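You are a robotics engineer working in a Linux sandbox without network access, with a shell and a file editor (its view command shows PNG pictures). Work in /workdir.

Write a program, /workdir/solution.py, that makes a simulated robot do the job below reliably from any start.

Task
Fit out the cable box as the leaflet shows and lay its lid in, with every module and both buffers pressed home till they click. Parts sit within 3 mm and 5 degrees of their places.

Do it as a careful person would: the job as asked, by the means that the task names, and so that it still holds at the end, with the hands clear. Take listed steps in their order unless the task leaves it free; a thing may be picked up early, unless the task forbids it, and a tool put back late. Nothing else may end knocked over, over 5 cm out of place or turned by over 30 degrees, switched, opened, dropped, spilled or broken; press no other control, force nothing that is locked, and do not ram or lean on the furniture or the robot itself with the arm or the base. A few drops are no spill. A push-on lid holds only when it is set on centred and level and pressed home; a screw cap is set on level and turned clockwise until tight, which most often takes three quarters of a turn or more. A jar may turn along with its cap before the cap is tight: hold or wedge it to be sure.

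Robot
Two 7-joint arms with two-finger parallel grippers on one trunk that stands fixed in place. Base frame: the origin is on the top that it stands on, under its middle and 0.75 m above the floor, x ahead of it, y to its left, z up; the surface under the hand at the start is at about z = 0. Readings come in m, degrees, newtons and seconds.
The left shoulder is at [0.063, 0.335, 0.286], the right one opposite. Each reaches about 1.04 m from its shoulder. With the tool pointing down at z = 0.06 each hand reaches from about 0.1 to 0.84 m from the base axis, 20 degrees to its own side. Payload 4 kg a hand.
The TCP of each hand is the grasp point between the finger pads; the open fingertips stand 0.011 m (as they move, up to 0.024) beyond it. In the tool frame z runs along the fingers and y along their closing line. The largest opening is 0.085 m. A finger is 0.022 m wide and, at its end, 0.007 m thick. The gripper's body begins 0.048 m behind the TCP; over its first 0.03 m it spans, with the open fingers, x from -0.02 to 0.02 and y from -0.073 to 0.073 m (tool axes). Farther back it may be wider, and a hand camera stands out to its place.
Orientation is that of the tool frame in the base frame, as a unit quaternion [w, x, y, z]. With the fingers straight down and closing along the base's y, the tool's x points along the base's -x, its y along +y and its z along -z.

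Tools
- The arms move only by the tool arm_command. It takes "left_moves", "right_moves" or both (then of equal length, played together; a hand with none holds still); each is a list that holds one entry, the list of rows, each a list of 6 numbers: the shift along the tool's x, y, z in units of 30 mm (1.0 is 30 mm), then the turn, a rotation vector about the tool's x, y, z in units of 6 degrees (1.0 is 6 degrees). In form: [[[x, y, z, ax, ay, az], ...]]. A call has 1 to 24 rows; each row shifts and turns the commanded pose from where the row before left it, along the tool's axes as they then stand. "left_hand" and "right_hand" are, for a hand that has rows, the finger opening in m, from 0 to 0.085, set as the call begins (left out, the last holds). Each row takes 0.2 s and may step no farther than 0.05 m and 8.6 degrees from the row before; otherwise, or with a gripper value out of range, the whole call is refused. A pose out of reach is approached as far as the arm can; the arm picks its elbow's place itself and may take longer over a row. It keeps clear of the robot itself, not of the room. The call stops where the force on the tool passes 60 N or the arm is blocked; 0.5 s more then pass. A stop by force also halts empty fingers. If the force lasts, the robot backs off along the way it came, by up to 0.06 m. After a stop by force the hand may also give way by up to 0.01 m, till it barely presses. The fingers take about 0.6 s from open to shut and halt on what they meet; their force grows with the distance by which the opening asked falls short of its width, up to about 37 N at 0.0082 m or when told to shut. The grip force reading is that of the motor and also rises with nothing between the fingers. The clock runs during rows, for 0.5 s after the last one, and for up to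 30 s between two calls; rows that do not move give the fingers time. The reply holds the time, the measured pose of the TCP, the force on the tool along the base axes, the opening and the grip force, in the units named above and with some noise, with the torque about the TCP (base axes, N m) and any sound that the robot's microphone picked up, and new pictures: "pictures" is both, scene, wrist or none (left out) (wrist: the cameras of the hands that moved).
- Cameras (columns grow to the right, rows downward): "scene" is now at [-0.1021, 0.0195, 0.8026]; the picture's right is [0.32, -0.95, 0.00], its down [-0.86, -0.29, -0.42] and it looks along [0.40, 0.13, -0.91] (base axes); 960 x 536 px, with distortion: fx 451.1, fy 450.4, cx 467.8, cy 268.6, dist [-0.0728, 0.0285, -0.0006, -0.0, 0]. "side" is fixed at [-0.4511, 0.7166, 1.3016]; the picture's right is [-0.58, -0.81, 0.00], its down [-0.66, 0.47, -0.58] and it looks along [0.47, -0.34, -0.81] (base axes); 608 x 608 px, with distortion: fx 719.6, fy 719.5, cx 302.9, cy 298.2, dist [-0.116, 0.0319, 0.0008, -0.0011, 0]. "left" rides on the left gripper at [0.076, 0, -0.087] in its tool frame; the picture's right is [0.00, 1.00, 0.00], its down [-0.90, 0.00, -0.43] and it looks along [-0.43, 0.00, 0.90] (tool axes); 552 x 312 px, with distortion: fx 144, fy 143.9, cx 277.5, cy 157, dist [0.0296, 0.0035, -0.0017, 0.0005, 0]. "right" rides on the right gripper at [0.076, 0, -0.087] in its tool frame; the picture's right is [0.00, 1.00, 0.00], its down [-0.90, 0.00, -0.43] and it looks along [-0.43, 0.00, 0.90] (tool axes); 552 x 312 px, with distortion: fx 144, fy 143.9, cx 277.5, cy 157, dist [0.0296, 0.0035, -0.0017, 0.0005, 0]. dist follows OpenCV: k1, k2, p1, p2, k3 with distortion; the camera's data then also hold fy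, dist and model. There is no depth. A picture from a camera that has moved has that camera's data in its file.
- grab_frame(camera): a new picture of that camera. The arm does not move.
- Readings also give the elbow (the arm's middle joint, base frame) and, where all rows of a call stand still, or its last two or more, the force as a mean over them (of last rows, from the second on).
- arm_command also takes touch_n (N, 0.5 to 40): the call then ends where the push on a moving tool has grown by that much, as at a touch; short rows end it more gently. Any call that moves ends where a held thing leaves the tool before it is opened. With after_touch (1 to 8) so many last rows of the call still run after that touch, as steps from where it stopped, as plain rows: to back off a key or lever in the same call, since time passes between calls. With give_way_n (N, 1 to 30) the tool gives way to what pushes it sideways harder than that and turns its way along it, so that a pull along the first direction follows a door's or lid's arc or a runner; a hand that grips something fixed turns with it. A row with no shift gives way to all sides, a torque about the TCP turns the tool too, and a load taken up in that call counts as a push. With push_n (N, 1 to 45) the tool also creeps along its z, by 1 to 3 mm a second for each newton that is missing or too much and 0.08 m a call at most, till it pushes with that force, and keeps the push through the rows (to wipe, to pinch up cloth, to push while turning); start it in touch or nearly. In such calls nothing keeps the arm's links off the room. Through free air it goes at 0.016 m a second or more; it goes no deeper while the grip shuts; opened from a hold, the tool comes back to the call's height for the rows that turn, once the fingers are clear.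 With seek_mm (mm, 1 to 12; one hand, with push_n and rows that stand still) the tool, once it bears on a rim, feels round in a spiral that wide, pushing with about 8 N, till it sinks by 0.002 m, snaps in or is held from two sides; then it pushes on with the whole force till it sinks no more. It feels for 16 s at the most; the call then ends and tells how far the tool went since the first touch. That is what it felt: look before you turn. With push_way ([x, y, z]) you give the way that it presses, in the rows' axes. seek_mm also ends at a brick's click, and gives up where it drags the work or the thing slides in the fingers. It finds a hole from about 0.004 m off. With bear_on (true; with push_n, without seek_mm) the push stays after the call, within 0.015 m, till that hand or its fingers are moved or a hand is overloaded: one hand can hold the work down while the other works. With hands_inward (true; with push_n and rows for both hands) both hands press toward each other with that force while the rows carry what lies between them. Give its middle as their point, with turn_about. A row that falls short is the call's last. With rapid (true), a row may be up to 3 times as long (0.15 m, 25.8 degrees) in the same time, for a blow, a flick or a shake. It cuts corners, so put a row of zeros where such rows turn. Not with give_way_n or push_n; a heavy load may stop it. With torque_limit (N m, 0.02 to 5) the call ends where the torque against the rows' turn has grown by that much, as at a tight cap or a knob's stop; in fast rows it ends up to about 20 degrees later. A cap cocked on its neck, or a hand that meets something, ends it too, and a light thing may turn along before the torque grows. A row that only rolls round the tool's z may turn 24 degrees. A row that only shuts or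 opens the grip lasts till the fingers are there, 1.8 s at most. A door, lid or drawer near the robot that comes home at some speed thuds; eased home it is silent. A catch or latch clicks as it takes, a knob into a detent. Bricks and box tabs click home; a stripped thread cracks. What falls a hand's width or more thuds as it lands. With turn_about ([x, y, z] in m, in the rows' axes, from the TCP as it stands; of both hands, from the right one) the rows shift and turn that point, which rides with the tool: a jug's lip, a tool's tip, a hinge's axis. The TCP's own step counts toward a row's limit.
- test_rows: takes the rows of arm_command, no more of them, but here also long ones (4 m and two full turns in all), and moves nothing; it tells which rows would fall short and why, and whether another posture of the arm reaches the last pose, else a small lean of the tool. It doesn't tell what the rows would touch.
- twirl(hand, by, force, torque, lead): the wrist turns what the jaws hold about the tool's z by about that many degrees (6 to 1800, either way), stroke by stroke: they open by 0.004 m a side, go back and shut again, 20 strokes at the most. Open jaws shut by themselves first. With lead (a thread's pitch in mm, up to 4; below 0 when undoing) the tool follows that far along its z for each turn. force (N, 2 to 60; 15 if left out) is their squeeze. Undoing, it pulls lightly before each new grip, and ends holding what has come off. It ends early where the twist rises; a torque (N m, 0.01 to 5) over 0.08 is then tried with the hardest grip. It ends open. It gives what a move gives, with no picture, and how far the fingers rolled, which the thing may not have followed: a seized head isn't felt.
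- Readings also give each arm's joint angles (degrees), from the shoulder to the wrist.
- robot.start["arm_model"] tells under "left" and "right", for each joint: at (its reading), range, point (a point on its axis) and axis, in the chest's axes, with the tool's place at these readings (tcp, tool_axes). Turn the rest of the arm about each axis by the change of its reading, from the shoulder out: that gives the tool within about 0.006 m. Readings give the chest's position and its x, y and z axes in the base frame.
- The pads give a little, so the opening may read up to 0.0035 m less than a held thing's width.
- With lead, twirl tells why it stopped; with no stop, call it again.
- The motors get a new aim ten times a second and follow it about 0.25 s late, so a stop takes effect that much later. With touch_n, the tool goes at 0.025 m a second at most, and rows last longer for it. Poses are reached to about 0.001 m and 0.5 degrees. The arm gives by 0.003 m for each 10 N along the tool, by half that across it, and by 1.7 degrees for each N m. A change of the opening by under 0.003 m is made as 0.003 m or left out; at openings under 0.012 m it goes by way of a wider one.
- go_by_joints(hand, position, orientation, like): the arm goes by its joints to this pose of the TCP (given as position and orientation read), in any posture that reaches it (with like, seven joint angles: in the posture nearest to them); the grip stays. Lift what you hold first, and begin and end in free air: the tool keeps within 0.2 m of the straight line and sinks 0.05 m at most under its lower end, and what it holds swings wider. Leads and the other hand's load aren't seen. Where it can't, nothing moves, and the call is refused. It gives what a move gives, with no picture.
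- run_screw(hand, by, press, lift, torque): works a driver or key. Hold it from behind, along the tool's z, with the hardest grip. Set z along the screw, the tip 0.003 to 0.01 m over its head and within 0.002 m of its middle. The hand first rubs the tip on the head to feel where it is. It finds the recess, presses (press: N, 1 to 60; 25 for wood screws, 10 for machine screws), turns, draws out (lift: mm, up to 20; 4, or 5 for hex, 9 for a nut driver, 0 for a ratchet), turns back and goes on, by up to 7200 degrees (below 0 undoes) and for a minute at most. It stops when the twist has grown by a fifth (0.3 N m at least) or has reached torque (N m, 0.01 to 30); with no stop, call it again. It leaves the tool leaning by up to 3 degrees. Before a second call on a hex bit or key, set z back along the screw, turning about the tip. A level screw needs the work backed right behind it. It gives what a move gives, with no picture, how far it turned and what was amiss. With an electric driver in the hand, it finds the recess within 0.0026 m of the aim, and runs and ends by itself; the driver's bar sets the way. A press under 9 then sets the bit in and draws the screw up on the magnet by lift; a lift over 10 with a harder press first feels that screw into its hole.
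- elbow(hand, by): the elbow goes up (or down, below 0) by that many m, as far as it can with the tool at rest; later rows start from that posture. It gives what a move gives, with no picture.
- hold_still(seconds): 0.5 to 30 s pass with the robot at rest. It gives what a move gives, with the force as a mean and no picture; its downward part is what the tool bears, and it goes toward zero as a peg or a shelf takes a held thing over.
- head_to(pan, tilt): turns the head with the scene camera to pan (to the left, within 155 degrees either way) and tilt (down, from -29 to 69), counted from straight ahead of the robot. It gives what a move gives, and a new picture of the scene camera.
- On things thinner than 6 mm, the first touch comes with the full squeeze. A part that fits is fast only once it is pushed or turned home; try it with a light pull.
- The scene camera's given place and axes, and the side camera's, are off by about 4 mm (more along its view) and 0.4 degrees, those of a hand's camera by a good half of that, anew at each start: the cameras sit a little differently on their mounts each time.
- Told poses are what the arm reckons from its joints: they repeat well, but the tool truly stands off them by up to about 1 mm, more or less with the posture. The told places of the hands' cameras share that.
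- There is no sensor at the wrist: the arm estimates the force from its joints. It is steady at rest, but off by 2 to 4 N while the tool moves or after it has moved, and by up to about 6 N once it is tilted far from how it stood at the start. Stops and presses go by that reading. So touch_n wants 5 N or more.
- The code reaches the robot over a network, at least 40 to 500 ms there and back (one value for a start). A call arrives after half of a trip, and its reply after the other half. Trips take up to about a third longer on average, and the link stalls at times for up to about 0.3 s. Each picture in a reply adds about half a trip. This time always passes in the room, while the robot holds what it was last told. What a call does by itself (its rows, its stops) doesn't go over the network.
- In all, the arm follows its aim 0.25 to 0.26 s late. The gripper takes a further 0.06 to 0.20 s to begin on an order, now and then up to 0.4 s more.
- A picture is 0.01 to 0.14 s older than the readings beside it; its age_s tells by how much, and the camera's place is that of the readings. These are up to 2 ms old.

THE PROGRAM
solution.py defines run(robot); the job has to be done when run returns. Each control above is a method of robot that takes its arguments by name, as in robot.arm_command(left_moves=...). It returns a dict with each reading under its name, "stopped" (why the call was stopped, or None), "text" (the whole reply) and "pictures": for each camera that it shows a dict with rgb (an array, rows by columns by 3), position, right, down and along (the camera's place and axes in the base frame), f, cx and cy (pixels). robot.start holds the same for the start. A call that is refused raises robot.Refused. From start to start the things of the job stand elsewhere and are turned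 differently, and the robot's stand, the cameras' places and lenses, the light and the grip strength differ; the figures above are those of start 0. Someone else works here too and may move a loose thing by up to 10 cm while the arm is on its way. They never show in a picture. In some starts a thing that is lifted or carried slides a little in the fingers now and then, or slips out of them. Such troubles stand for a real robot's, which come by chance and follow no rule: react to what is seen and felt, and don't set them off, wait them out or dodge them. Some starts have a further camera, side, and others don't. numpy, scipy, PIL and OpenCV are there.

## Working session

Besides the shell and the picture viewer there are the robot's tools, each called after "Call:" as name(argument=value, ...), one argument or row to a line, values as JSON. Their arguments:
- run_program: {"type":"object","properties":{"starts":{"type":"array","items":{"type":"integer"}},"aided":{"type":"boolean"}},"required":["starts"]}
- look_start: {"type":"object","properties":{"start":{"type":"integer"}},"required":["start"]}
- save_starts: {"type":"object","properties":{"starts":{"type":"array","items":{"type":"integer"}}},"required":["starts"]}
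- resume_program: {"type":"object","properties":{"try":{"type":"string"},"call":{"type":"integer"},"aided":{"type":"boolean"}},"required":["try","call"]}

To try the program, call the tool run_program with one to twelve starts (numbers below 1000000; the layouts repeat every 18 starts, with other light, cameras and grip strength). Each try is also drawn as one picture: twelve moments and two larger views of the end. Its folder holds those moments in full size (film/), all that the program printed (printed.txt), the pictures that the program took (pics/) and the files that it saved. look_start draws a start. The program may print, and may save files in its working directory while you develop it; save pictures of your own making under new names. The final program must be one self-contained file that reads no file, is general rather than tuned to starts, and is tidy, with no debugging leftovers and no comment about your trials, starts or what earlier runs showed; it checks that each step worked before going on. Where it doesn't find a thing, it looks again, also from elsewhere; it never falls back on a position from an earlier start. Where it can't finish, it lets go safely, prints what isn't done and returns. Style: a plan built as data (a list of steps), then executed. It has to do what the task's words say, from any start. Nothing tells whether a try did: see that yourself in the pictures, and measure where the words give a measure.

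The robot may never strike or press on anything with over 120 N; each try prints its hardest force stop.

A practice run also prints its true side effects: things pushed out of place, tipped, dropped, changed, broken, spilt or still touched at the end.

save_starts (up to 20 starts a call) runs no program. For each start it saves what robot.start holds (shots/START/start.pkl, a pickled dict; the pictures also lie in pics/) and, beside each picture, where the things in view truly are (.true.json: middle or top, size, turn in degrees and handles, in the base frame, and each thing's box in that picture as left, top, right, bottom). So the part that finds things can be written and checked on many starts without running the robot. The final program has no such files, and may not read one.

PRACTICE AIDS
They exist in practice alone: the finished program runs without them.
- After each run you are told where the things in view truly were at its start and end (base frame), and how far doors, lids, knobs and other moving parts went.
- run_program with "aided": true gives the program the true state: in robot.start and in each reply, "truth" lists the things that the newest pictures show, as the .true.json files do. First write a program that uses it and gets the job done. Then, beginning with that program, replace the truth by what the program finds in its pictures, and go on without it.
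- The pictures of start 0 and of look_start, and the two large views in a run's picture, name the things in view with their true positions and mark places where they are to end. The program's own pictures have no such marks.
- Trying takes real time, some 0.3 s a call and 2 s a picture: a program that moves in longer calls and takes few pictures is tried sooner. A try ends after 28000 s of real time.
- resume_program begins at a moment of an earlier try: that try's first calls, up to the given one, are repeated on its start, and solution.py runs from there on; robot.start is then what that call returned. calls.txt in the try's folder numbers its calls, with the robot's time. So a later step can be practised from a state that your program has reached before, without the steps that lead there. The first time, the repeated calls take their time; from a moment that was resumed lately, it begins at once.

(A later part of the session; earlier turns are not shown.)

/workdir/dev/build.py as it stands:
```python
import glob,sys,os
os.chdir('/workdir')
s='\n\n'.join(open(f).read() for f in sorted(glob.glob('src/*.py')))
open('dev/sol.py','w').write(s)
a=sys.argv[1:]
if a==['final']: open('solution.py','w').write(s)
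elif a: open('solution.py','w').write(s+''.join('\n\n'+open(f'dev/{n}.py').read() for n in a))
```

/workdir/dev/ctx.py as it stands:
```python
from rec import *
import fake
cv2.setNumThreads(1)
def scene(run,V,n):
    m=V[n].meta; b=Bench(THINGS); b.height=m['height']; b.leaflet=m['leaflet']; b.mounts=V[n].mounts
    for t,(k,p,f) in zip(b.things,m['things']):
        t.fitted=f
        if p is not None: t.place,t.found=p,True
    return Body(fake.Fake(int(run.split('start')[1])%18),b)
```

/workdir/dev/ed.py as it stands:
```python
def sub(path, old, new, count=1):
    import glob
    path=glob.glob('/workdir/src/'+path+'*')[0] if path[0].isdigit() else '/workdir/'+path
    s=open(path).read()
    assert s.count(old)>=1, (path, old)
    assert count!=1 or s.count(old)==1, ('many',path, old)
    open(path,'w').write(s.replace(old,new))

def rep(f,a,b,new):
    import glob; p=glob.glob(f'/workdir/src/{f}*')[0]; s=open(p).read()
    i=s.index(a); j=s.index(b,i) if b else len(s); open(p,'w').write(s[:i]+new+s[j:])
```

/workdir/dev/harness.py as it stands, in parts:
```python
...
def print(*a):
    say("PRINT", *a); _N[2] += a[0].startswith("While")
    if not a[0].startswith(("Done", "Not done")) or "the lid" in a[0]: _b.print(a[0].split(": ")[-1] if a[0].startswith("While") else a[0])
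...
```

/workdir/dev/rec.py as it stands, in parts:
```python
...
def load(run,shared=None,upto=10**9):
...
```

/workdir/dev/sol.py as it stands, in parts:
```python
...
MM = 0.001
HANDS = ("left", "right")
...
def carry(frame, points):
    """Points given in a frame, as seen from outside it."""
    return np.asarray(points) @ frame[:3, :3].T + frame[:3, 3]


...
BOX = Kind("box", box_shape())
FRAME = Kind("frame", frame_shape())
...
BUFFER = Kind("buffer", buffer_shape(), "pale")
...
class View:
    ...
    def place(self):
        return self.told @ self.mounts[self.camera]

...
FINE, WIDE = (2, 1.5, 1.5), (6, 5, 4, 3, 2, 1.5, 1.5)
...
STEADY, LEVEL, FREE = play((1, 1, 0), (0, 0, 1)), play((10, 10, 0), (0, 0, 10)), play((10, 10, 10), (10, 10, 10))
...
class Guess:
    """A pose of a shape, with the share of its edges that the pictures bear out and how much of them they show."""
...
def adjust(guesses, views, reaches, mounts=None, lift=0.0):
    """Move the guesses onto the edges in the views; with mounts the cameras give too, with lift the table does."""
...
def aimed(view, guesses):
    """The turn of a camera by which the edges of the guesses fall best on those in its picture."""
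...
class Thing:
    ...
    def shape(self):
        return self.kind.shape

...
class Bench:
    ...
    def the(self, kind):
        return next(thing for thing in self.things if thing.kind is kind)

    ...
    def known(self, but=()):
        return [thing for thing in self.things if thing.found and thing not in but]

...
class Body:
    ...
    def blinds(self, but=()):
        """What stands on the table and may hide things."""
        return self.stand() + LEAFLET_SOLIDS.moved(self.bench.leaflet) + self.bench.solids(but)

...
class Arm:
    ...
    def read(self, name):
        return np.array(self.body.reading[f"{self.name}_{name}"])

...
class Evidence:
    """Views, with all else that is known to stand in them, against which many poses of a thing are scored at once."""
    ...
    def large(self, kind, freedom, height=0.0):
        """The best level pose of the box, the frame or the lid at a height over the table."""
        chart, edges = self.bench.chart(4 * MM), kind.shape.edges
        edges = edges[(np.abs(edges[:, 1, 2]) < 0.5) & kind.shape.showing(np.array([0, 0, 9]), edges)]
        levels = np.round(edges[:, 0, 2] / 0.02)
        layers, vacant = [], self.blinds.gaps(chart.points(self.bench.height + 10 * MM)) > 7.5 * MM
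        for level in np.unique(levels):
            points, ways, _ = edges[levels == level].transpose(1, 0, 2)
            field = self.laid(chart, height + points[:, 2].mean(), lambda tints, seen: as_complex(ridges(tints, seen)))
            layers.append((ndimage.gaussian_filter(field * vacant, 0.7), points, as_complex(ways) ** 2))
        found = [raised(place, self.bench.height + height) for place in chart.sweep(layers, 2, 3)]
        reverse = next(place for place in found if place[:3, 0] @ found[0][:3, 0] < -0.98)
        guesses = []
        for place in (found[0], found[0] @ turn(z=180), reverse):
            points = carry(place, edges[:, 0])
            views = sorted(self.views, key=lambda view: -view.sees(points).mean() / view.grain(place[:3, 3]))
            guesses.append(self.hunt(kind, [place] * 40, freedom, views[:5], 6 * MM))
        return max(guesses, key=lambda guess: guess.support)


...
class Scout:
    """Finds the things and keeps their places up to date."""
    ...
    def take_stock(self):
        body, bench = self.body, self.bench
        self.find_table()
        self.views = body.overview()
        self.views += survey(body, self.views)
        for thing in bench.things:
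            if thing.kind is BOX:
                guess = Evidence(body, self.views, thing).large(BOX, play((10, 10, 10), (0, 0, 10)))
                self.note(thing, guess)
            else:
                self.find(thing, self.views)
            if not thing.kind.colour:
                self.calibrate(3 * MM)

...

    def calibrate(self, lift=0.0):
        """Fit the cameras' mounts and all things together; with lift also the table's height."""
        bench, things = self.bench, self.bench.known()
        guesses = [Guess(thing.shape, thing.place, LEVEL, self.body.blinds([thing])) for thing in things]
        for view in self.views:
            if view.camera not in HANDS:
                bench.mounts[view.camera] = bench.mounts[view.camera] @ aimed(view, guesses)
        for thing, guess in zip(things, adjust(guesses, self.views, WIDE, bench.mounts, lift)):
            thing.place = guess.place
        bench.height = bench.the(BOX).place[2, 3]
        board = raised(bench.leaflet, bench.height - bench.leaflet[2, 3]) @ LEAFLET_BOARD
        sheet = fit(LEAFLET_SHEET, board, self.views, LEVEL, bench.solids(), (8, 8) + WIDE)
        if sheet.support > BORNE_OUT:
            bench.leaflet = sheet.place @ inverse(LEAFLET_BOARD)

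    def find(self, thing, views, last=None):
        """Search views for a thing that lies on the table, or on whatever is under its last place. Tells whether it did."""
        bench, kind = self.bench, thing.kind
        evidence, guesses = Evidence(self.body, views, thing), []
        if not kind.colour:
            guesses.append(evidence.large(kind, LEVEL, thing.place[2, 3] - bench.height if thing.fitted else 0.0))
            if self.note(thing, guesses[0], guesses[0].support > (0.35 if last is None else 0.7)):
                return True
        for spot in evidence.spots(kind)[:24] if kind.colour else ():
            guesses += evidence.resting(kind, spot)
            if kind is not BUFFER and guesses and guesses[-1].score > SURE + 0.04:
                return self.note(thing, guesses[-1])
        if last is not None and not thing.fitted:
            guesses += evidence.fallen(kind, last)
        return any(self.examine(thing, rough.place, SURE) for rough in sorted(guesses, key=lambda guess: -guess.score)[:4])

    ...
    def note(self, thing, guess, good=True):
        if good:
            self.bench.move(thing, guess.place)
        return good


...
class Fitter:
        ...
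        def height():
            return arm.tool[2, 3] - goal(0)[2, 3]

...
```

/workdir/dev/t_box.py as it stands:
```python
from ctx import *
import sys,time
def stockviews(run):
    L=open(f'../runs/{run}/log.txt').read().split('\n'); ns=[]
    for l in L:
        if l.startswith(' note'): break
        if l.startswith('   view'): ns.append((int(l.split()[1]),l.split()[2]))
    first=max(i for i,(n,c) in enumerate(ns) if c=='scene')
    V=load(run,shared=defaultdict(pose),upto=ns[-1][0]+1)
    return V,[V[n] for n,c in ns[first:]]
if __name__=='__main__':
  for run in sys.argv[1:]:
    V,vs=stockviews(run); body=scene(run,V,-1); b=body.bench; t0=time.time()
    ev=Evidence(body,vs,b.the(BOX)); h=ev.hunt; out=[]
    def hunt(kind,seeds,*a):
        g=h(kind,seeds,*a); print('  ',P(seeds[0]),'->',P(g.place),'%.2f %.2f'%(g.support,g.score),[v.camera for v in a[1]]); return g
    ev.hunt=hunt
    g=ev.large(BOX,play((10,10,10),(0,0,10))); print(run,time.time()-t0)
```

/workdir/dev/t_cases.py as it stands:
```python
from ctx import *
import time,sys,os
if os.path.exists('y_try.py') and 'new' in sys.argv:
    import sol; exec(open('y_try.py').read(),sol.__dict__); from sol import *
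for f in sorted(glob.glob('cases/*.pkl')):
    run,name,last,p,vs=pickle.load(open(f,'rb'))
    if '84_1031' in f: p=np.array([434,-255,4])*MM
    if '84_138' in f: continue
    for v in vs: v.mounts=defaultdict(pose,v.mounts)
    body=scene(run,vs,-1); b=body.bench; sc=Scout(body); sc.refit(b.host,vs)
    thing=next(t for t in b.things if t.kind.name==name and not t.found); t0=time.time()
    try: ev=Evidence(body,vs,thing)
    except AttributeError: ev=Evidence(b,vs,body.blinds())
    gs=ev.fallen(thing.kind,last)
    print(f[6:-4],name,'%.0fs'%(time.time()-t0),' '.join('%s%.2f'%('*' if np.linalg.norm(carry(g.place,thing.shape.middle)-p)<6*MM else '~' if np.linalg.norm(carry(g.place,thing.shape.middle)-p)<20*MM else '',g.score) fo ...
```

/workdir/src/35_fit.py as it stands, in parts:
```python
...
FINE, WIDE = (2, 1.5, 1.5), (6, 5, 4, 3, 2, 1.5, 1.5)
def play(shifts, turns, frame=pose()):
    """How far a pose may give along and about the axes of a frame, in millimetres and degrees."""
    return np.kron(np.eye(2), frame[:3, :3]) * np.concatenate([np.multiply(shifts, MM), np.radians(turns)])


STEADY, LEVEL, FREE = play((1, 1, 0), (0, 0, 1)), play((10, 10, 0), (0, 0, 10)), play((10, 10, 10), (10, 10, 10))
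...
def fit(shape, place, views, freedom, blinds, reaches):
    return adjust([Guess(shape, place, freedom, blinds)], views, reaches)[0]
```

```bash
cd /workdir/dev && sed -n 72,129p ../src/35_fit.py; cat > t_box2.py <<'E'
from t_box import *
runs=[d.split('/')[-1] for d in sorted(glob.glob('../runs/0[23]*')) if 'view 0' in open(d+'/log.txt').read()[:300] and os.path.exists(d+'/stock.pkl')] if (os:=__import__('os')) else 0
for run in runs[int(sys.argv[1])::2]:
    V,vs=stockviews(run); body=scene(run,V,-1); b=body.bench; sc=Scout(body); sc.views=vs; leaf=b.leaflet; line=run+' '
    for kind in (BOX,FRAME):
        th=b.the(kind); ev=Evidence(body,vs,th); h=ev.hunt; out=[]
        ev.hunt=lambda *a:(out.append(h(*a)),out[-1])[1]
        ev.large(kind,play((10,10,10),(0,0,10)) if kind is BOX else LEVEL); res=[]
        m0=dict(b.mounts); p0=b.the(BOX).place; t0=time.time()
        for g in out+[None]:
            last=g is None; g=g or max(res,key=lambda e:e[0])[1]
            b.mounts.clear(); b.mounts.update(m0); b.leaflet=leaf; b.the(BOX).place=p0
            th.place,th.found=g.place,True; sc.calibrate(3*MM)
            if not last: res.append((fit(th.shape,th.place,vs,LEVEL,body.blinds([th]),FINE).support,g))
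        line+=' | '+' '.join('%s%.2f>%.2f'%('+' if x.place[:3,0]@g.place[:3,0]>0 else '-',x.support,s) for s,x in res)
    print(line,flush=True)
E
(OMP_NUM_THREADS=1 timeout 560 python t_box2.py 0 > o1.txt 2>&1 & OMP_NUM_THREADS=1 timeout 560 python t_box2.py 1 > o2.txt 2>&1; wait); sed 's/0\.//g' o1.txt o2.txt | cut -c1-120
```

```text
    def middle(self):
        return carry(self.place, self.shape.middle)


def adjust(guesses, views, reaches, mounts=None, lift=0.0):
    """Move the guesses onto the edges in the views; with mounts the cameras give too, with lift the table does."""
    cameras = sorted({view.camera for view in views}) if mounts is not None else []
    sightings = [(index, guess, Sighting(guess.shape, guess.place, view, guess.blinds))
                 for index, guess in enumerate(guesses) for view in views]
    sightings = [entry for entry in sightings if len(entry[2].edges) > 3]
    total = np.zeros((len(guesses) + len(cameras) + 1, 6))
    for reach in reaches if sightings else ():
        levers, offsets, trusts, tallies = [], [], [], np.zeros((len(guesses), 2))
        for index, guess, sighting in sightings:
            points, pulls, misses, weights, clear = sighting.measure(guess.place, reach)
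            lever, view = np.zeros((len(points), *total.shape)), sighting.view
            arms = points - carry(guess.place, guess.shape.middle)
            lever[:, index] = np.hstack([pulls, np.cross(arms, pulls)]) @ guess.play
            lever[:, -1, 0] = pulls[:, 2] * lift
            if cameras:
                pulls = pulls @ view.place[:3, :3]
                lever[:, len(guesses) + cameras.index(view.camera)] = -CAMERA_PLAY * np.hstack(
                    [pulls, np.cross(within(view.place, points), pulls)])
            levers.append(lever.reshape(len(points), -1))
            offsets.append(misses)
            trusts.append(weights * clear)
            tallies[index] += (weights * clear * np.exp(-(misses / 1.1) ** 4)).sum(), weights.sum()
        step = robust_step(np.vstack(levers), np.concatenate(offsets), np.concatenate(trusts), total.ravel(), reach / 3)
        step = step.reshape(total.shape)
        total += step
        for guess, change, (borne, shown) in zip(guesses, step, tallies):
            moved = nudged(guess.place, carry(guess.place, guess.shape.middle), guess.play @ change)
            guess.place, guess.support, guess.shown = raised(moved, step[-1, 0] * lift), borne / (shown + 1), shown
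        for camera, change in zip(cameras, step[len(guesses):]):
            mounts[camera] = mounts[camera] @ nudged(pose(), np.zeros(3), change * CAMERA_PLAY)
    return guesses


def aimed(view, guesses):
    """The turn of a camera by which the edges of the guesses fall best on those in its picture."""
    edges = [(guess.place, Sighting(guess.shape, guess.place, view, guess.blinds).edges) for guess in guesses]
    pixels, ahead = (view.pixels(np.vstack([carry(place, edge[:, 0] + edge[:, 1] * far) for place, edge in edges]))
                     for far in (0, MM))
    if len(pixels) < 100:
        return pose()
    offsets, along = np.array(list(itertools.product(range(-20, 21), repeat=2))), as_complex(ahead - pixels)
    matches = as_complex(sample(view.ridges, pixels + offsets[:, None])) * along.conj() / (along + 1e-6)
    right, down = np.degrees(offsets[matches.real.sum(1).argmax()] / view.focal)
    return turn(x=down, y=-right)


def robust_step(levers, offsets, trusts, so_far, scale):
    """The least-squares step that explains the offsets, heeding far-off ones little and keeping the total small."""
    step = np.zeros(len(so_far))
    for width in scale * np.array([3, 2, 1, 1]):
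        weighted = levers.T * (trusts / (1 + ((offsets - levers @ step) / width) ** 2))
        step = np.linalg.solve(weighted @ levers + np.eye(len(step)), weighted @ offsets - so_far)
    return step
022_start19  | +81>93 -41>57 -57>60 | +89>89 -59>62 -59>62
022_start21  | +74>93 -37>53 -55>66 | +84>85 -60>61 -60>62
022_start25  | +71>93 -44>59 -52>62 | +77>79 -59>61 -59>61
022_start28  | +76>90 -35>60 -56>62 | +91>88 -69>67 -69>67
023_start41  | +81>94 -44>56 -59>62 | +87>88 -63>65 -63>65
023_start47  | +68>94 -37>54 -49>61 | +86>86 -64>65 -64>65
023_start50  | +64>92 -36>52 -49>68 | +73>85 -50>54 -50>51
023_start52  | +74>92 -41>52 -54>62 | +78>81 -43>46 -36>43
024_start45  | +72>93 -37>55 -45>61 | +83>82 -59>59 -47>46
024_start59  | +74>91 -34>52 -48>61 | +90>87 -67>63 -67>63
024_start65  | +76>94 -43>50 -55>70 | +85>81 -58>58 -58>58
025_start55  | +87>93 -51>57 -62>63 | +86>87 -61>59 -61>59
025_start57  | +67>91 -30>47 -54>70 | +77>80 -42>57 -42>57
025_start63  | +59>94 -41>63 -44>58 | +89>88 -68>61 -61>55
034_start73  | +73>93 -35>46 -38>56 | +86>83 -54>50 -54>50
034_start75  | +79>92 -41>53 -61>66 | +74>81 -54>58 -54>58
034_start77  | +56>91 -30>46 -44>64 | +84>82 -53>60 -53>60
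034_start79  | +85>94 -43>53 -65>69 | +75>78 -52>53 -52>53
036_start81  | +71>91 -39>53 -50>61 | +76>86 -57>62 -57>62
036_start83  | +65>93 -42>54 -48>63 | +88>85 -61>60 -61>60
036_start85  | +58>92 -28>49 -33>56 | +80>79 -57>56 -43>40
022_start20  | +76>91 -34>52 -56>60 | +73>73 -34>45 -34>45
022_start22  | +56>75 -46>57 -49>59 | +68>79 -55>58 -52>48
022_start26  | +71>94 -39>44 -47>59 | +74>79 -53>52 -53>52
022_start30  | +63>86 -41>64 -43>55 | +87>86 -65>66 -65>66
023_start42  | +68>93 -32>45 -37>52 | +81>80 -52>55 -52>55
023_start49  | +74>93 -39>59 -22>33 | +85>82 -62>60 -49>48
023_start51  | +73>94 -32>57 -52>65 | +79>84 -54>58 -54>58
024_start39  | +62>93 -33>53 -46>62 | +83>84 -60>62 -60>62
024_start53  | +76>94 -39>58 -53>63 | +88>86 -62>62 -62>62
024_start60  | +60>88 -43>64 -44>64 | +82>86 -63>65 -63>65
025_start54  | +64>91 -36>51 -50>61 | +84>84 -60>60 -56>59
025_start56  | +72>91 -30>49 -51>58 | +83>84 -59>61 -59>61
025_start58  | -42>59 +54>89 +58>89 | +79>81 -54>56 -54>56
034_start72  | +54>92 -34>54 -41>62 | +86>86 -60>61 -60>61
034_start74  | +78>93 -43>53 -52>60 | +88>88 -67>66 -67>66
034_start76  | +48>92 -39>55 -51>63 | +81>82 -56>59 -56>59
034_start78  | +78>93 -41>55 -55>63 | +85>84 -59>57 -59>57
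036_start80  | +75>95 -48>61 -55>61 | +85>85 -62>61 -54>51
036_start82  | +83>94 -37>61 -58>65 | +90>91 -67>68 -67>68
036_start84  | +65>92 -45>61 -34>57 | +82>83 -56>60 -56>60
```

```bash
cd /workdir/dev && cat > e5.py <<'E'
from ed import sub, rep
sub('62','''"""The best level pose of the box, the frame or the lid at a height over the table."""''','''"""Level poses of the box, the frame or the lid at a height over the table, either way round, the best first."""''')
sub('62','''        return max(guesses, key=lambda guess: guess.support)''','''        return sorted(guesses, key=lambda guess: -guess.support)''')
sub('64','''                guess = Evidence(body, self.views, thing).large(BOX, play((10, 10, 10), (0, 0, 10)))
                self.note(thing, guess)
''','''                guesses = Evidence(body, self.views, thing).large(BOX, play((10, 10, 10), (0, 0, 10)))
                self.assume_box(max(guesses, key=self.assume_box))
''')
sub('64','thing.fitted else 0.0))\n','thing.fitted else 0.0)[0])\n')
rep('64','    def calibrate(self','        bench.height = bench.the(BOX)','''    def assume_box(self, guess):
        """Fit the cameras afresh to the box in a pose, and give how well they then bear that pose out."""
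        self.bench.mounts.clear()
        self.note(self.bench.the(BOX), guess)
        return self.align(3 * MM)

    def align(self, lift):
        """Fit the cameras' mounts and all things together, and give how well the views bear them out."""
        bench, things = self.bench, self.bench.known()
        guesses = [Guess(thing.shape, thing.place, LEVEL, self.body.blinds([thing])) for thing in things]
        for view in self.views:
            if view.camera not in HANDS:
                bench.mounts[view.camera] = bench.mounts[view.camera] @ aimed(view, guesses)
        for thing, guess in zip(things, adjust(guesses, self.views, WIDE, bench.mounts, lift)):
            thing.place = guess.place
        return np.mean([guess.support for guess in guesses])

    def calibrate(self, lift=0.0):
        """Bring the cameras, the things and the leaflet into line; with lift also the table's height."""
        bench = self.bench
        self.align(lift)
''')
E
python e5.py; python build.py
cat > t_stock.py <<'E'
from t_box import *
import os,sol
runs=[d.split('/')[-1] for d in sorted(glob.glob('../runs/0[23]*')) if 'view 0' in open(d+'/log.txt').read()[:300] and os.path.exists(d+'/stock.pkl')]
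for run in runs[int(sys.argv[1])::int(sys.argv[2])]:
    V,vs=stockviews(run); body=scene(run,V,-1); b=body.bench; sc=Scout(body); t0=time.time()
    sc.find_table=lambda:None; body.overview=lambda:[]; sol.survey=lambda *a:list(vs); ex=[]
    sc.examine=lambda th,*a:ex.append(th.kind.name) and False
    sc.take_stock(); S=pickle.load(open(f'../runs/{run}/stock.pkl','rb'))[0]
    bad=[t.kind.name+('?' if not t.found else '!') for t in b.things if t.kind is not BUFFER and (not t.found or min([np.linalg.norm((carry(p,t.shape.middle)-t.middle)[:2]) for k,p in S if k==t.kind.name and p is not None]+[1])>0.006)]
    print(run,'%.0fs'%(time.time()-t0),bad,flush=True)
E
(OMP_NUM_THREADS=1 timeout 560 python t_stock.py 0 2 > o1.txt 2>&1 & OMP_NUM_THREADS=1 timeout 560 python t_stock.py 1 2 > o2.txt 2>&1; wait); cat o1.txt o2.txt | cut -c1-120 | grep -v "\[\]"; cat o1.txt o2.txt | wc -l
```

```text
023_start41 75s ['data module?']
022_start22 65s ['grommet?']
022_start30 64s ['buffer holder?']
023_start51 76s ['socket?']
024_start39 80s ['data module?']
16
```

```bash
cd /workdir && python dev/build.py harness && grep -c "" solution.py
```

```text
2419
```

Call:
run_program(
  starts=[90,95,86,87,88,89,91,92,93,94,96,97],
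)

```text
start 90: the program ran to its end; ended at 2065 s after 772 calls; force stops 0; side effects: cbox grommet1 is still touched; picture: runs/037_start90/film.png
truly, at the start (base frame, m): cable box middle [0.196, 0.121, 0.029], turned -90.0 degrees; cord grommet middle [0.369, 0.63, 0.015], turned 25.0 degrees; cord grommet middle [-0.009, 0.312, 0.015], turned 19.0 degrees; flap frame middle [0.349, 0.359, 0.011], turned -89.0 degrees; flap lid middle [0.366, -0.049, 0.009], turned -89.0 degrees; switch module middle [0.166, -0.104, 0.016], turned 101.0 degrees; socket module middle [0.267, -0.087, 0.016], turned -129.0 degrees; socket module middle [0.189, -0.295, 0.016], turned 66.0 degrees; charger module middle [0.144, -0.212, 0.016], turned -127.0 degrees; data module middle [0.048, 0.156, 0.016], turned 176.0 degrees; lid buffer middle [0.183, 0.325, 0.006], turned 153.0 degrees; lid buffer middle [0.102, 0.149, 0.006], turned -175.0 degrees; cable box leaflet middle [0.544, 0.168, 0.132], turned -87.0 degrees; buffer holder middle [0.222, 0.426, 0.006], turned -89.0 degrees
truly, at the end (base frame, m): cable box middle [0.211, 0.123, 0.029], turned -95.0 degrees; cord grommet middle [0.226, 0.281, 0.043], turned -95.0 degrees; cord grommet middle [0.217, 0.289, 0.068], turned -94.0 degrees; flap frame middle [0.356, 0.359, 0.011], turned -87.0 degrees; flap lid middle [0.366, -0.049, 0.009], turned -89.0 degrees; switch module middle [0.234, 0.231, 0.024], turned 84.0 degrees; socket module middle [0.229, 0.177, 0.024], turned -96.0 degrees; socket module middle [0.223, 0.122, 0.025], turned -95.0 degrees; charger module middle [0.218, 0.067, 0.024], turned 84.0 degrees; data module middle [0.213, 0.012, 0.024], turned 84.0 degrees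; lid buffer middle [0.183, 0.325, 0.006], turned 153.0 degrees; lid buffer middle [0.102, 0.149, 0.006], turned -175.0 degrees; buffer holder middle [0.222, 0.426, 0.006], turned -89.0 degrees; cable box leaflet middle [0.544, 0.168, 0.132], turned -87.0 degrees
the grommet does not go in.
the grommet does not go in.
the grommet does not go in.
the grommet does not go in.
DEV CAP
DEV CAP

start 95: the program ran to its end; ended at 2671 s after 973 calls; force stops 0; side effects: none; picture: runs/037_start95/film.png
truly, at the start (base frame, m): cable box middle [0.29, -0.154, 0.022], turned -51.0 degrees; cord grommet middle [-0.114, 0.155, 0.008], turned 59.0 degrees; cord grommet middle [-0.182, 0.0, 0.008], turned 10.0 degrees; flap frame middle [0.288, 0.089, 0.004], turned -50.0 degrees; flap lid middle [0.507, -0.202, 0.002], turned -51.0 degrees; switch module middle [0.42, -0.457, 0.01], turned 147.0 degrees; socket module middle [0.546, -0.535, 0.01], turned 98.0 degrees; socket module middle [0.19, -0.324, 0.01], turned -11.0 degrees; charger module middle [0.521, -0.426, 0.01], turned -177.0 degrees; data module middle [0.19, -0.223, 0.01], turned -57.0 degrees; lid buffer middle [0.104, -0.097, 0.0], turned 91.0 degrees; lid buffer middle [0.046, -0.091, 0.0], turned 128.0 degrees; cable box leaflet middle [0.552, 0.065, 0.126], turned -49.0 degrees; buffer holder middle [0.147, 0.064, 0.011], turned -50.0 degrees
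truly, at the end (base frame, m): cable box middle [0.298, -0.14, 0.022], turned -56.0 degrees; cord grommet middle [0.209, -0.009, 0.036], turned -56.0 degrees; cord grommet middle [0.387, -0.272, 0.036], turned -56.0 degrees; flap frame middle [0.298, -0.141, 0.047], turned -56.0 degrees; flap lid middle [0.515, -0.202, 0.002], turned -52.0 degrees; switch module middle [0.247, -0.043, 0.018], turned -56.0 degrees; socket module middle [0.308, -0.134, 0.018], turned 124.0 degrees; socket module middle [0.277, -0.088, 0.018], turned -56.0 degrees; charger module middle [0.339, -0.179, 0.018], turned 124.0 degrees; data module middle [0.37, -0.225, 0.018], turned -56.0 degrees; lid buffer middle [0.395, -0.027, 0.002], turned -52.0 degrees; lid buffer middle [0.046, -0.091, 0.0], turned 128.0 degrees; cable box leaflet middle [0.555, 0.069, 0.126], turned -48.0 degrees; buffer holder middle [0.147, 0.064, 0.011], turned -50.0 degrees
the socket slipped out of the fingers.
the grommet slipped out of the fingers.
the grommet slipped out of the fingers.
the grommet slipped out of the fingers.
the frame slipped out of the fingers.
the buffer slipped out of the fingers.
DEV CAP

start 86: the program ran to its end; ended at 1193 s after 597 calls; force stops 0; side effects: none; picture: runs/037_start86/film.png
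truly, at the start (base frame, m): cable box middle [0.179, 0.135, 0.028], turned 84.0 degrees; cord grommet middle [0.286, 0.419, 0.014], turned -28.0 degrees; cord grommet middle [0.223, 0.398, 0.014], turned -83.0 degrees; flap frame middle [0.465, 0.356, 0.01], turned -96.0 degrees; flap lid middle [0.414, -0.092, 0.008], turned 92.0 degrees; switch module middle [0.255, -0.16, 0.015], turned 126.0 degrees; socket module middle [0.177, -0.103, 0.015], turned -112.0 degrees; socket module middle [0.206, -0.263, 0.015], turned 175.0 degrees; charger module middle [0.209, -0.355, 0.015], turned 155.0 degrees; data module middle [0.056, -0.146, 0.015], turned 20.0 degrees; lid buffer middle [0.3, 0.501, 0.005], turned -149.0 degrees; lid buffer middle [0.153, 0.367, 0.005], turned 85.0 degrees; buffer holder middle [0.338, 0.37, 0.005], turned -97.0 degrees; cable box leaflet middle [0.624, 0.074, 0.131], turned -97.0 degrees
truly, at the end (base frame, m): cable box middle [0.249, 0.126, 0.028], turned 89.0 degrees; cord grommet middle [0.251, 0.284, 0.042], turned 89.0 degrees; flap frame middle [0.248, 0.126, 0.053], turned 89.0 degrees; flap lid middle [0.238, 0.127, 0.069], turned 89.0 degrees; charger module middle [0.238, 0.181, 0.024], turned 89.0 degrees; data module middle [0.239, 0.236, 0.024], turned 89.0 degrees; lid buffer middle [0.286, 0.255, 0.051], turned -143.0 degrees
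the box is not where it was.
Done: lay the lid into the frame.

start 87: the program ran to its end; ended at 1505 s after 626 calls; force stops 0; side effects: none; picture: runs/037_start87/film.png
truly, at the start (base frame, m): cable box middle [0.293, -0.203, 0.025], turned -43.0 degrees; cord grommet middle [-0.096, -0.014, 0.011], turned 26.0 degrees; cord grommet middle [0.065, -0.122, 0.011], turned 123.0 degrees; flap frame middle [0.256, 0.064, 0.007], turned -44.0 degrees; flap lid middle [0.569, -0.216, 0.005], turned -39.0 degrees; switch module middle [0.436, -0.487, 0.013], turned 136.0 degrees; socket module middle [0.491, -0.555, 0.013], turned -151.0 degrees; socket module middle [0.246, -0.399, 0.013], turned 155.0 degrees; charger module middle [0.47, -0.409, 0.013], turned 173.0 degrees; data module middle [0.567, -0.473, 0.013], turned 91.0 degrees; lid buffer middle [0.234, -0.295, 0.003], turned 40.0 degrees; lid buffer middle [0.022, -0.233, 0.003], turned -27.0 degrees; cable box leaflet middle [0.537, 0.059, 0.129], turned -44.0 degrees
truly, at the end (base frame, m): cable box middle [0.293, -0.202, 0.025], turned -43.0 degrees; cord grommet middle [0.409, -0.31, 0.039], turned 138.0 degrees; cord grommet middle [0.177, -0.094, 0.039], turned 137.0 degrees; flap frame middle [0.293, -0.203, 0.05], turned -43.0 degrees; flap lid middle [0.3, -0.196, 0.066], turned -43.0 degrees; lid buffer middle [0.174, -0.14, 0.048], turned 26.0 degrees; lid buffer middle [0.364, -0.317, 0.048], turned -21.0 degrees
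the grommet does not go in.
Done: lay the lid into the frame.

start 88: the program ran to its end; ended at 1067 s after 518 calls; force stops 1, the hardest at 74 N; side effects: none; picture: runs/037_start88/film.png
truly, at the start (base frame, m): 
truly, at the end (base frame, m): cable box middle [0.291, 0.031, 0.028], turned -99.0 degrees; cord grommet middle [0.315, 0.188, 0.042], turned 81.0 degrees; flap frame middle [0.291, 0.031, 0.053], turned -99.0 degrees; flap lid middle [0.302, 0.029, 0.069], turned -99.0 degrees; socket module middle [0.303, 0.029, 0.024], turned 82.0 degrees; socket module middle [0.311, 0.084, 0.024], turned 82.0 degrees; lid buffer middle [0.276, 0.165, 0.051], turned -37.0 degrees
Done: lay the lid into the frame.

start 89: the program ran to its end; ended at 1822 s after 795 calls; force stops 2, the hardest at 117 N; side effects: none; picture: runs/037_start89/film.png
truly, at the start (base frame, m): cable box middle [0.243, -0.163, 0.024], turned -38.0 degrees; cord grommet middle [0.19, -0.261, 0.01], turned 39.0 degrees; cord grommet middle [-0.12, -0.139, 0.01], turned -17.0 degrees; flap frame middle [0.202, 0.115, 0.006], turned -43.0 degrees; flap lid middle [0.532, -0.153, 0.004], turned -44.0 degrees; switch module middle [0.434, -0.534, 0.012], turned -27.0 degrees; socket module middle [0.517, -0.438, 0.012], turned 53.0 degrees; socket module middle [0.458, -0.237, 0.012], turned 144.0 degrees; charger module middle [0.427, -0.394, 0.012], turned -118.0 degrees; data module middle [0.618, -0.401, 0.012], turned -54.0 degrees; lid buffer middle [0.236, -0.309, 0.001], turned -178.0 degrees; lid buffer middle [0.097, -0.268, 0.001], turned -170.0 degrees; cable box leaflet middle [0.486, 0.122, 0.127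], turned -40.0 degrees
truly, at the end (base frame, m): cable box middle [0.243, -0.164, 0.024], turned -37.0 degrees; cord grommet middle [0.117, -0.068, 0.038], turned -37.0 degrees; cord grommet middle [0.369, -0.259, 0.038], turned -37.0 degrees; flap frame middle [0.243, -0.164, 0.049], turned -37.0 degrees; flap lid middle [0.25, -0.155, 0.065], turned -37.0 degrees
Done: lay the lid into the frame.

start 91: the program ran to its end; ended at 1366 s after 626 calls; force stops 0; side effects: none; picture: runs/037_start91/film.png
truly, at the start (base frame, m): 
truly, at the end (base frame, m): cable box middle [0.23, -0.221, 0.025], turned -95.0 degrees; cord grommet middle [0.218, -0.379, 0.039], turned -95.0 degrees; cord grommet middle [0.243, -0.064, 0.039], turned 85.0 degrees; flap frame middle [0.23, -0.222, 0.05], turned -95.0 degrees; flap lid middle [0.241, -0.223, 0.066], turned 85.0 degrees; lid buffer middle [0.185, -0.348, 0.048], turned 35.0 degrees; lid buffer middle [0.206, -0.089, 0.048], turned -116.0 degrees
Done: lay the lid into the frame.

start 92: the program ran to its end; ended at 2655 s after 1073 calls; force stops 0; side effects: none; picture: runs/037_start92/film.png
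truly, at the start (base frame, m): cable box middle [0.322, -0.23, 0.029], turned -40.0 degrees; cord grommet middle [0.157, -0.33, 0.015], turned -23.0 degrees; cord grommet middle [0.246, -0.357, 0.015], turned 135.0 degrees; flap frame middle [0.289, 0.04, 0.011], turned -42.0 degrees; flap lid middle [0.589, -0.169, 0.009], turned -37.0 degrees; switch module middle [0.497, -0.516, 0.016], turned -103.0 degrees; socket module middle [0.67, -0.397, 0.016], turned 11.0 degrees; socket module middle [0.515, -0.368, 0.016], turned 87.0 degrees; charger module middle [0.584, -0.438, 0.016], turned -152.0 degrees; data module middle [0.347, -0.471, 0.016], turned -63.0 degrees; lid buffer middle [0.145, -0.253, 0.006], turned 79.0 degrees; lid buffer middle [-0.027, -0.106, 0.006], turned 83.0 degrees; cable box leaflet middle [0.552, 0.087, 0.132], turned -40.0 degrees; buffer holder middle [0.147, 0.013, 0.006], turned -40.0 degrees
truly, at the end (base frame, m): cable box middle [0.322, -0.23, 0.029], turned -40.0 degrees; cord grommet middle [0.2, -0.129, 0.043], turned -40.0 degrees; cord grommet middle [0.444, -0.331, 0.043], turned 141.0 degrees; flap frame middle [0.323, -0.23, 0.054], turned -40.0 degrees; flap lid middle [0.589, -0.169, 0.009], turned -37.0 degrees; switch module middle [0.245, -0.151, 0.025], turned -40.0 degrees; socket module middle [0.33, -0.221, 0.025], turned -40.0 degrees; socket module middle [0.287, -0.186, 0.025], turned 141.0 degrees; charger module middle [0.372, -0.256, 0.024], turned 140.0 degrees; data module middle [0.414, -0.291, 0.025], turned -40.0 degrees; lid buffer middle [0.088, -0.239, 0.006], turned 157.0 degrees; lid buffer middle [-0.027, -0.106, 0.006], turned 83.0 degrees; buffer holder middle [0.147, 0.013, 0.006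], turned -40.0 degrees
the left arm would fall short.
the box is not where it was.
the box is not to be found.
the box is not to be found.
the box is not to be found.
the box is not to be found.
the box is not to be found.
the box is not to be found.
DEV CAP

start 93: the program ran to its end; ended at 1295 s after 558 calls; force stops 0; side effects: none; picture: runs/037_start93/film.png
truly, at the start (base frame, m): cable box middle [0.203, -0.135, 0.02], turned -46.0 degrees; cord grommet middle [0.065, -0.226, 0.006], turned -147.0 degrees; cord grommet middle [0.01, -0.113, 0.006], turned -96.0 degrees; flap frame middle [0.223, 0.108, 0.002], turned -54.0 degrees; flap lid middle [0.437, -0.167, 0.0], turned -50.0 degrees; switch module middle [0.409, -0.421, 0.007], turned 176.0 degrees; socket module middle [0.338, -0.322, 0.007], turned -164.0 degrees; socket module middle [0.217, -0.474, 0.007], turned 23.0 degrees; charger module middle [0.135, -0.264, 0.007], turned -134.0 degrees; data module middle [0.189, -0.352, 0.007], turned -54.0 degrees; lid buffer middle [-0.029, 0.13, -0.003], turned 168.0 degrees; lid buffer middle [-0.059, 0.201, -0.003], turned -157.0 degrees; cable box leaflet middle [0.479, 0.105, 0.123], turned -50.0 degrees; buffer holder middle [0.068, 0.097, -0.003], turned -50.0 degrees
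truly, at the end (base frame, m): cable box middle [0.203, -0.135, 0.02], turned -46.0 degrees; cord grommet middle [0.314, -0.249, 0.034], turned -46.0 degrees; flap frame middle [0.204, -0.135, 0.045], turned -46.0 degrees; flap lid middle [0.211, -0.129, 0.061], turned -45.0 degrees; lid buffer middle [0.088, -0.067, 0.043], turned 14.0 degrees; lid buffer middle [0.27, -0.253, 0.043], turned -98.0 degrees
Done: lay the lid into the frame.

start 94: the program ran to its end; ended at 3264 s after 1206 calls; force stops 0; side effects: cbox grommet1 on the floor; picture: runs/037_start94/film.png
truly, at the start (base frame, m): cable box middle [0.214, -0.392, 0.02], turned -134.0 degrees; cord grommet middle [-0.123, 0.013, 0.006], turned 178.0 degrees; cord grommet middle [-0.249, -0.048, 0.006], turned 90.0 degrees; flap frame middle [0.222, 0.044, 0.002], turned -49.0 degrees; flap lid middle [0.488, -0.227, 0.0], turned -50.0 degrees; switch module middle [0.421, -0.387, 0.008], turned 90.0 degrees; socket module middle [0.571, -0.589, 0.008], turned -47.0 degrees; socket module middle [0.432, -0.526, 0.008], turned -153.0 degrees; charger module middle [0.138, -0.192, 0.008], turned 28.0 degrees; data module middle [0.498, -0.464, 0.008], turned -40.0 degrees; lid buffer middle [-0.074, -0.05, -0.002], turned 80.0 degrees; lid buffer middle [0.065, -0.048, -0.002], turned 153.0 degrees; cable box leaflet middle [0.493, 0.044, 0.124], turned -49.0 degrees
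truly, at the end (base frame, m): cable box middle [0.217, -0.393, 0.02], turned -135.0 degrees; cord grommet middle [0.328, -0.28, 0.034], turned 46.0 degrees; cord grommet middle [0.182, -0.468, -0.753], turned -43.0 degrees; flap frame middle [0.222, 0.044, 0.002], turned -49.0 degrees; flap lid middle [0.488, -0.227, 0.0], turned -50.0 degrees; switch module middle [0.303, -0.323, 0.016], turned -135.0 degrees; socket module middle [0.225, -0.401, 0.017], turned -135.0 degrees; socket module middle [0.264, -0.362, 0.016], turned -134.0 degrees; charger module middle [0.187, -0.44, 0.016], turned 46.0 degrees; data module middle [0.148, -0.479, 0.017], turned -135.0 degrees; lid buffer middle [-0.074, -0.05, -0.002], turned 80.0 degrees; lid buffer middle [0.065, -0.048, -0.002], turned 153.0 degrees; buffer holder middle [0.101, 0.021, -0.003], turned -50.0 degrees; cable box leaflet middle [0.493, 0.044, 0.124], turned -49.0 degrees
the grommet slipped out of the fingers.
the grommet is not to be found.
the grommet is not to be found.
the grommet is not to be found.
the grommet is not to be found.
DEV CAP

start 96: the program ran to its end; ended at 1193 s after 556 calls; force stops 0; side effects: none; picture: runs/037_start96/film.png
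truly, at the start (base frame, m): cable box middle [0.249, -0.17, 0.02], turned -42.0 degrees; cord grommet middle [-0.193, 0.083, 0.006], turned 141.0 degrees; cord grommet middle [-0.092, -0.244, 0.006], turned -44.0 degrees; flap frame middle [0.206, 0.084, 0.002], turned -41.0 degrees; flap lid middle [0.453, -0.18, 0.0], turned -43.0 degrees; switch module middle [0.555, -0.484, 0.008], turned 50.0 degrees; socket module middle [0.224, -0.36, 0.008], turned -97.0 degrees; socket module middle [0.312, -0.441, 0.008], turned 91.0 degrees; charger module middle [0.45, -0.365, 0.008], turned 162.0 degrees; data module middle [0.472, -0.537, 0.008], turned 54.0 degrees; lid buffer middle [-0.017, -0.097, -0.003], turned 38.0 degrees; lid buffer middle [0.075, -0.223, -0.003], turned -172.0 degrees; cable box leaflet middle [0.496, 0.086, 0.123], turned -42.0 degrees; buffer holder middle [0.087, 0.038, -0.003], turned -42.0 degrees
truly, at the end (base frame, m): cable box middle [0.249, -0.17, 0.02], turned -42.0 degrees; cord grommet middle [0.132, -0.064, 0.034], turned 138.0 degrees; flap frame middle [0.249, -0.171, 0.045], turned -42.0 degrees; flap lid middle [0.256, -0.163, 0.061], turned -42.0 degrees; lid buffer middle [0.322, -0.284, 0.043], turned -43.0 degrees; lid buffer middle [0.13, -0.109, 0.043], turned 21.0 degrees
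Done: lay the lid into the frame.

start 97: the program ran to its end; ended at 1428 s after 641 calls; force stops 3, the hardest at 76 N; side effects: none; picture: runs/037_start97/film.png
truly, at the start (base frame, m): cable box middle [0.239, -0.14, 0.027], turned -47.0 degrees; cord grommet middle [0.147, 0.342, 0.013], turned -137.0 degrees; cord grommet middle [-0.013, 0.15, 0.013], turned -166.0 degrees; flap frame middle [0.204, 0.136, 0.009], turned -45.0 degrees; flap lid middle [0.472, -0.154, 0.007], turned -53.0 degrees; switch module middle [0.444, -0.443, 0.015], turned -37.0 degrees; socket module middle [0.31, -0.354, 0.015], turned -148.0 degrees; socket module middle [0.415, -0.344, 0.015], turned -173.0 degrees; charger module middle [0.329, -0.504, 0.015], turned -20.0 degrees; data module middle [0.166, -0.277, 0.015], turned 81.0 degrees; lid buffer middle [0.088, 0.018, 0.004], turned -10.0 degrees; lid buffer middle [0.139, -0.196, 0.004], turned 70.0 degrees; cable box leaflet middle [0.506, 0.106, 0.131], turned -47.0 degrees; buffer holder middle [0.096, 0.082, 0.004], turned -47.0 degrees
truly, at the end (base frame, m): cable box middle [0.24, -0.142, 0.027], turned -47.0 degrees; cord grommet middle [0.347, -0.258, 0.041], turned -48.0 degrees; flap frame middle [0.24, -0.142, 0.052], turned -47.0 degrees; flap lid middle [0.248, -0.135, 0.068], turned -47.0 degrees; data module middle [0.323, -0.214, 0.023], turned -47.0 degrees; lid buffer middle [0.126, -0.071, 0.05], turned 42.0 degrees; lid buffer middle [0.303, -0.261, 0.05], turned 63.0 degrees
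the fingers did not come down on the table.
Done: lay the lid into the frame.
```

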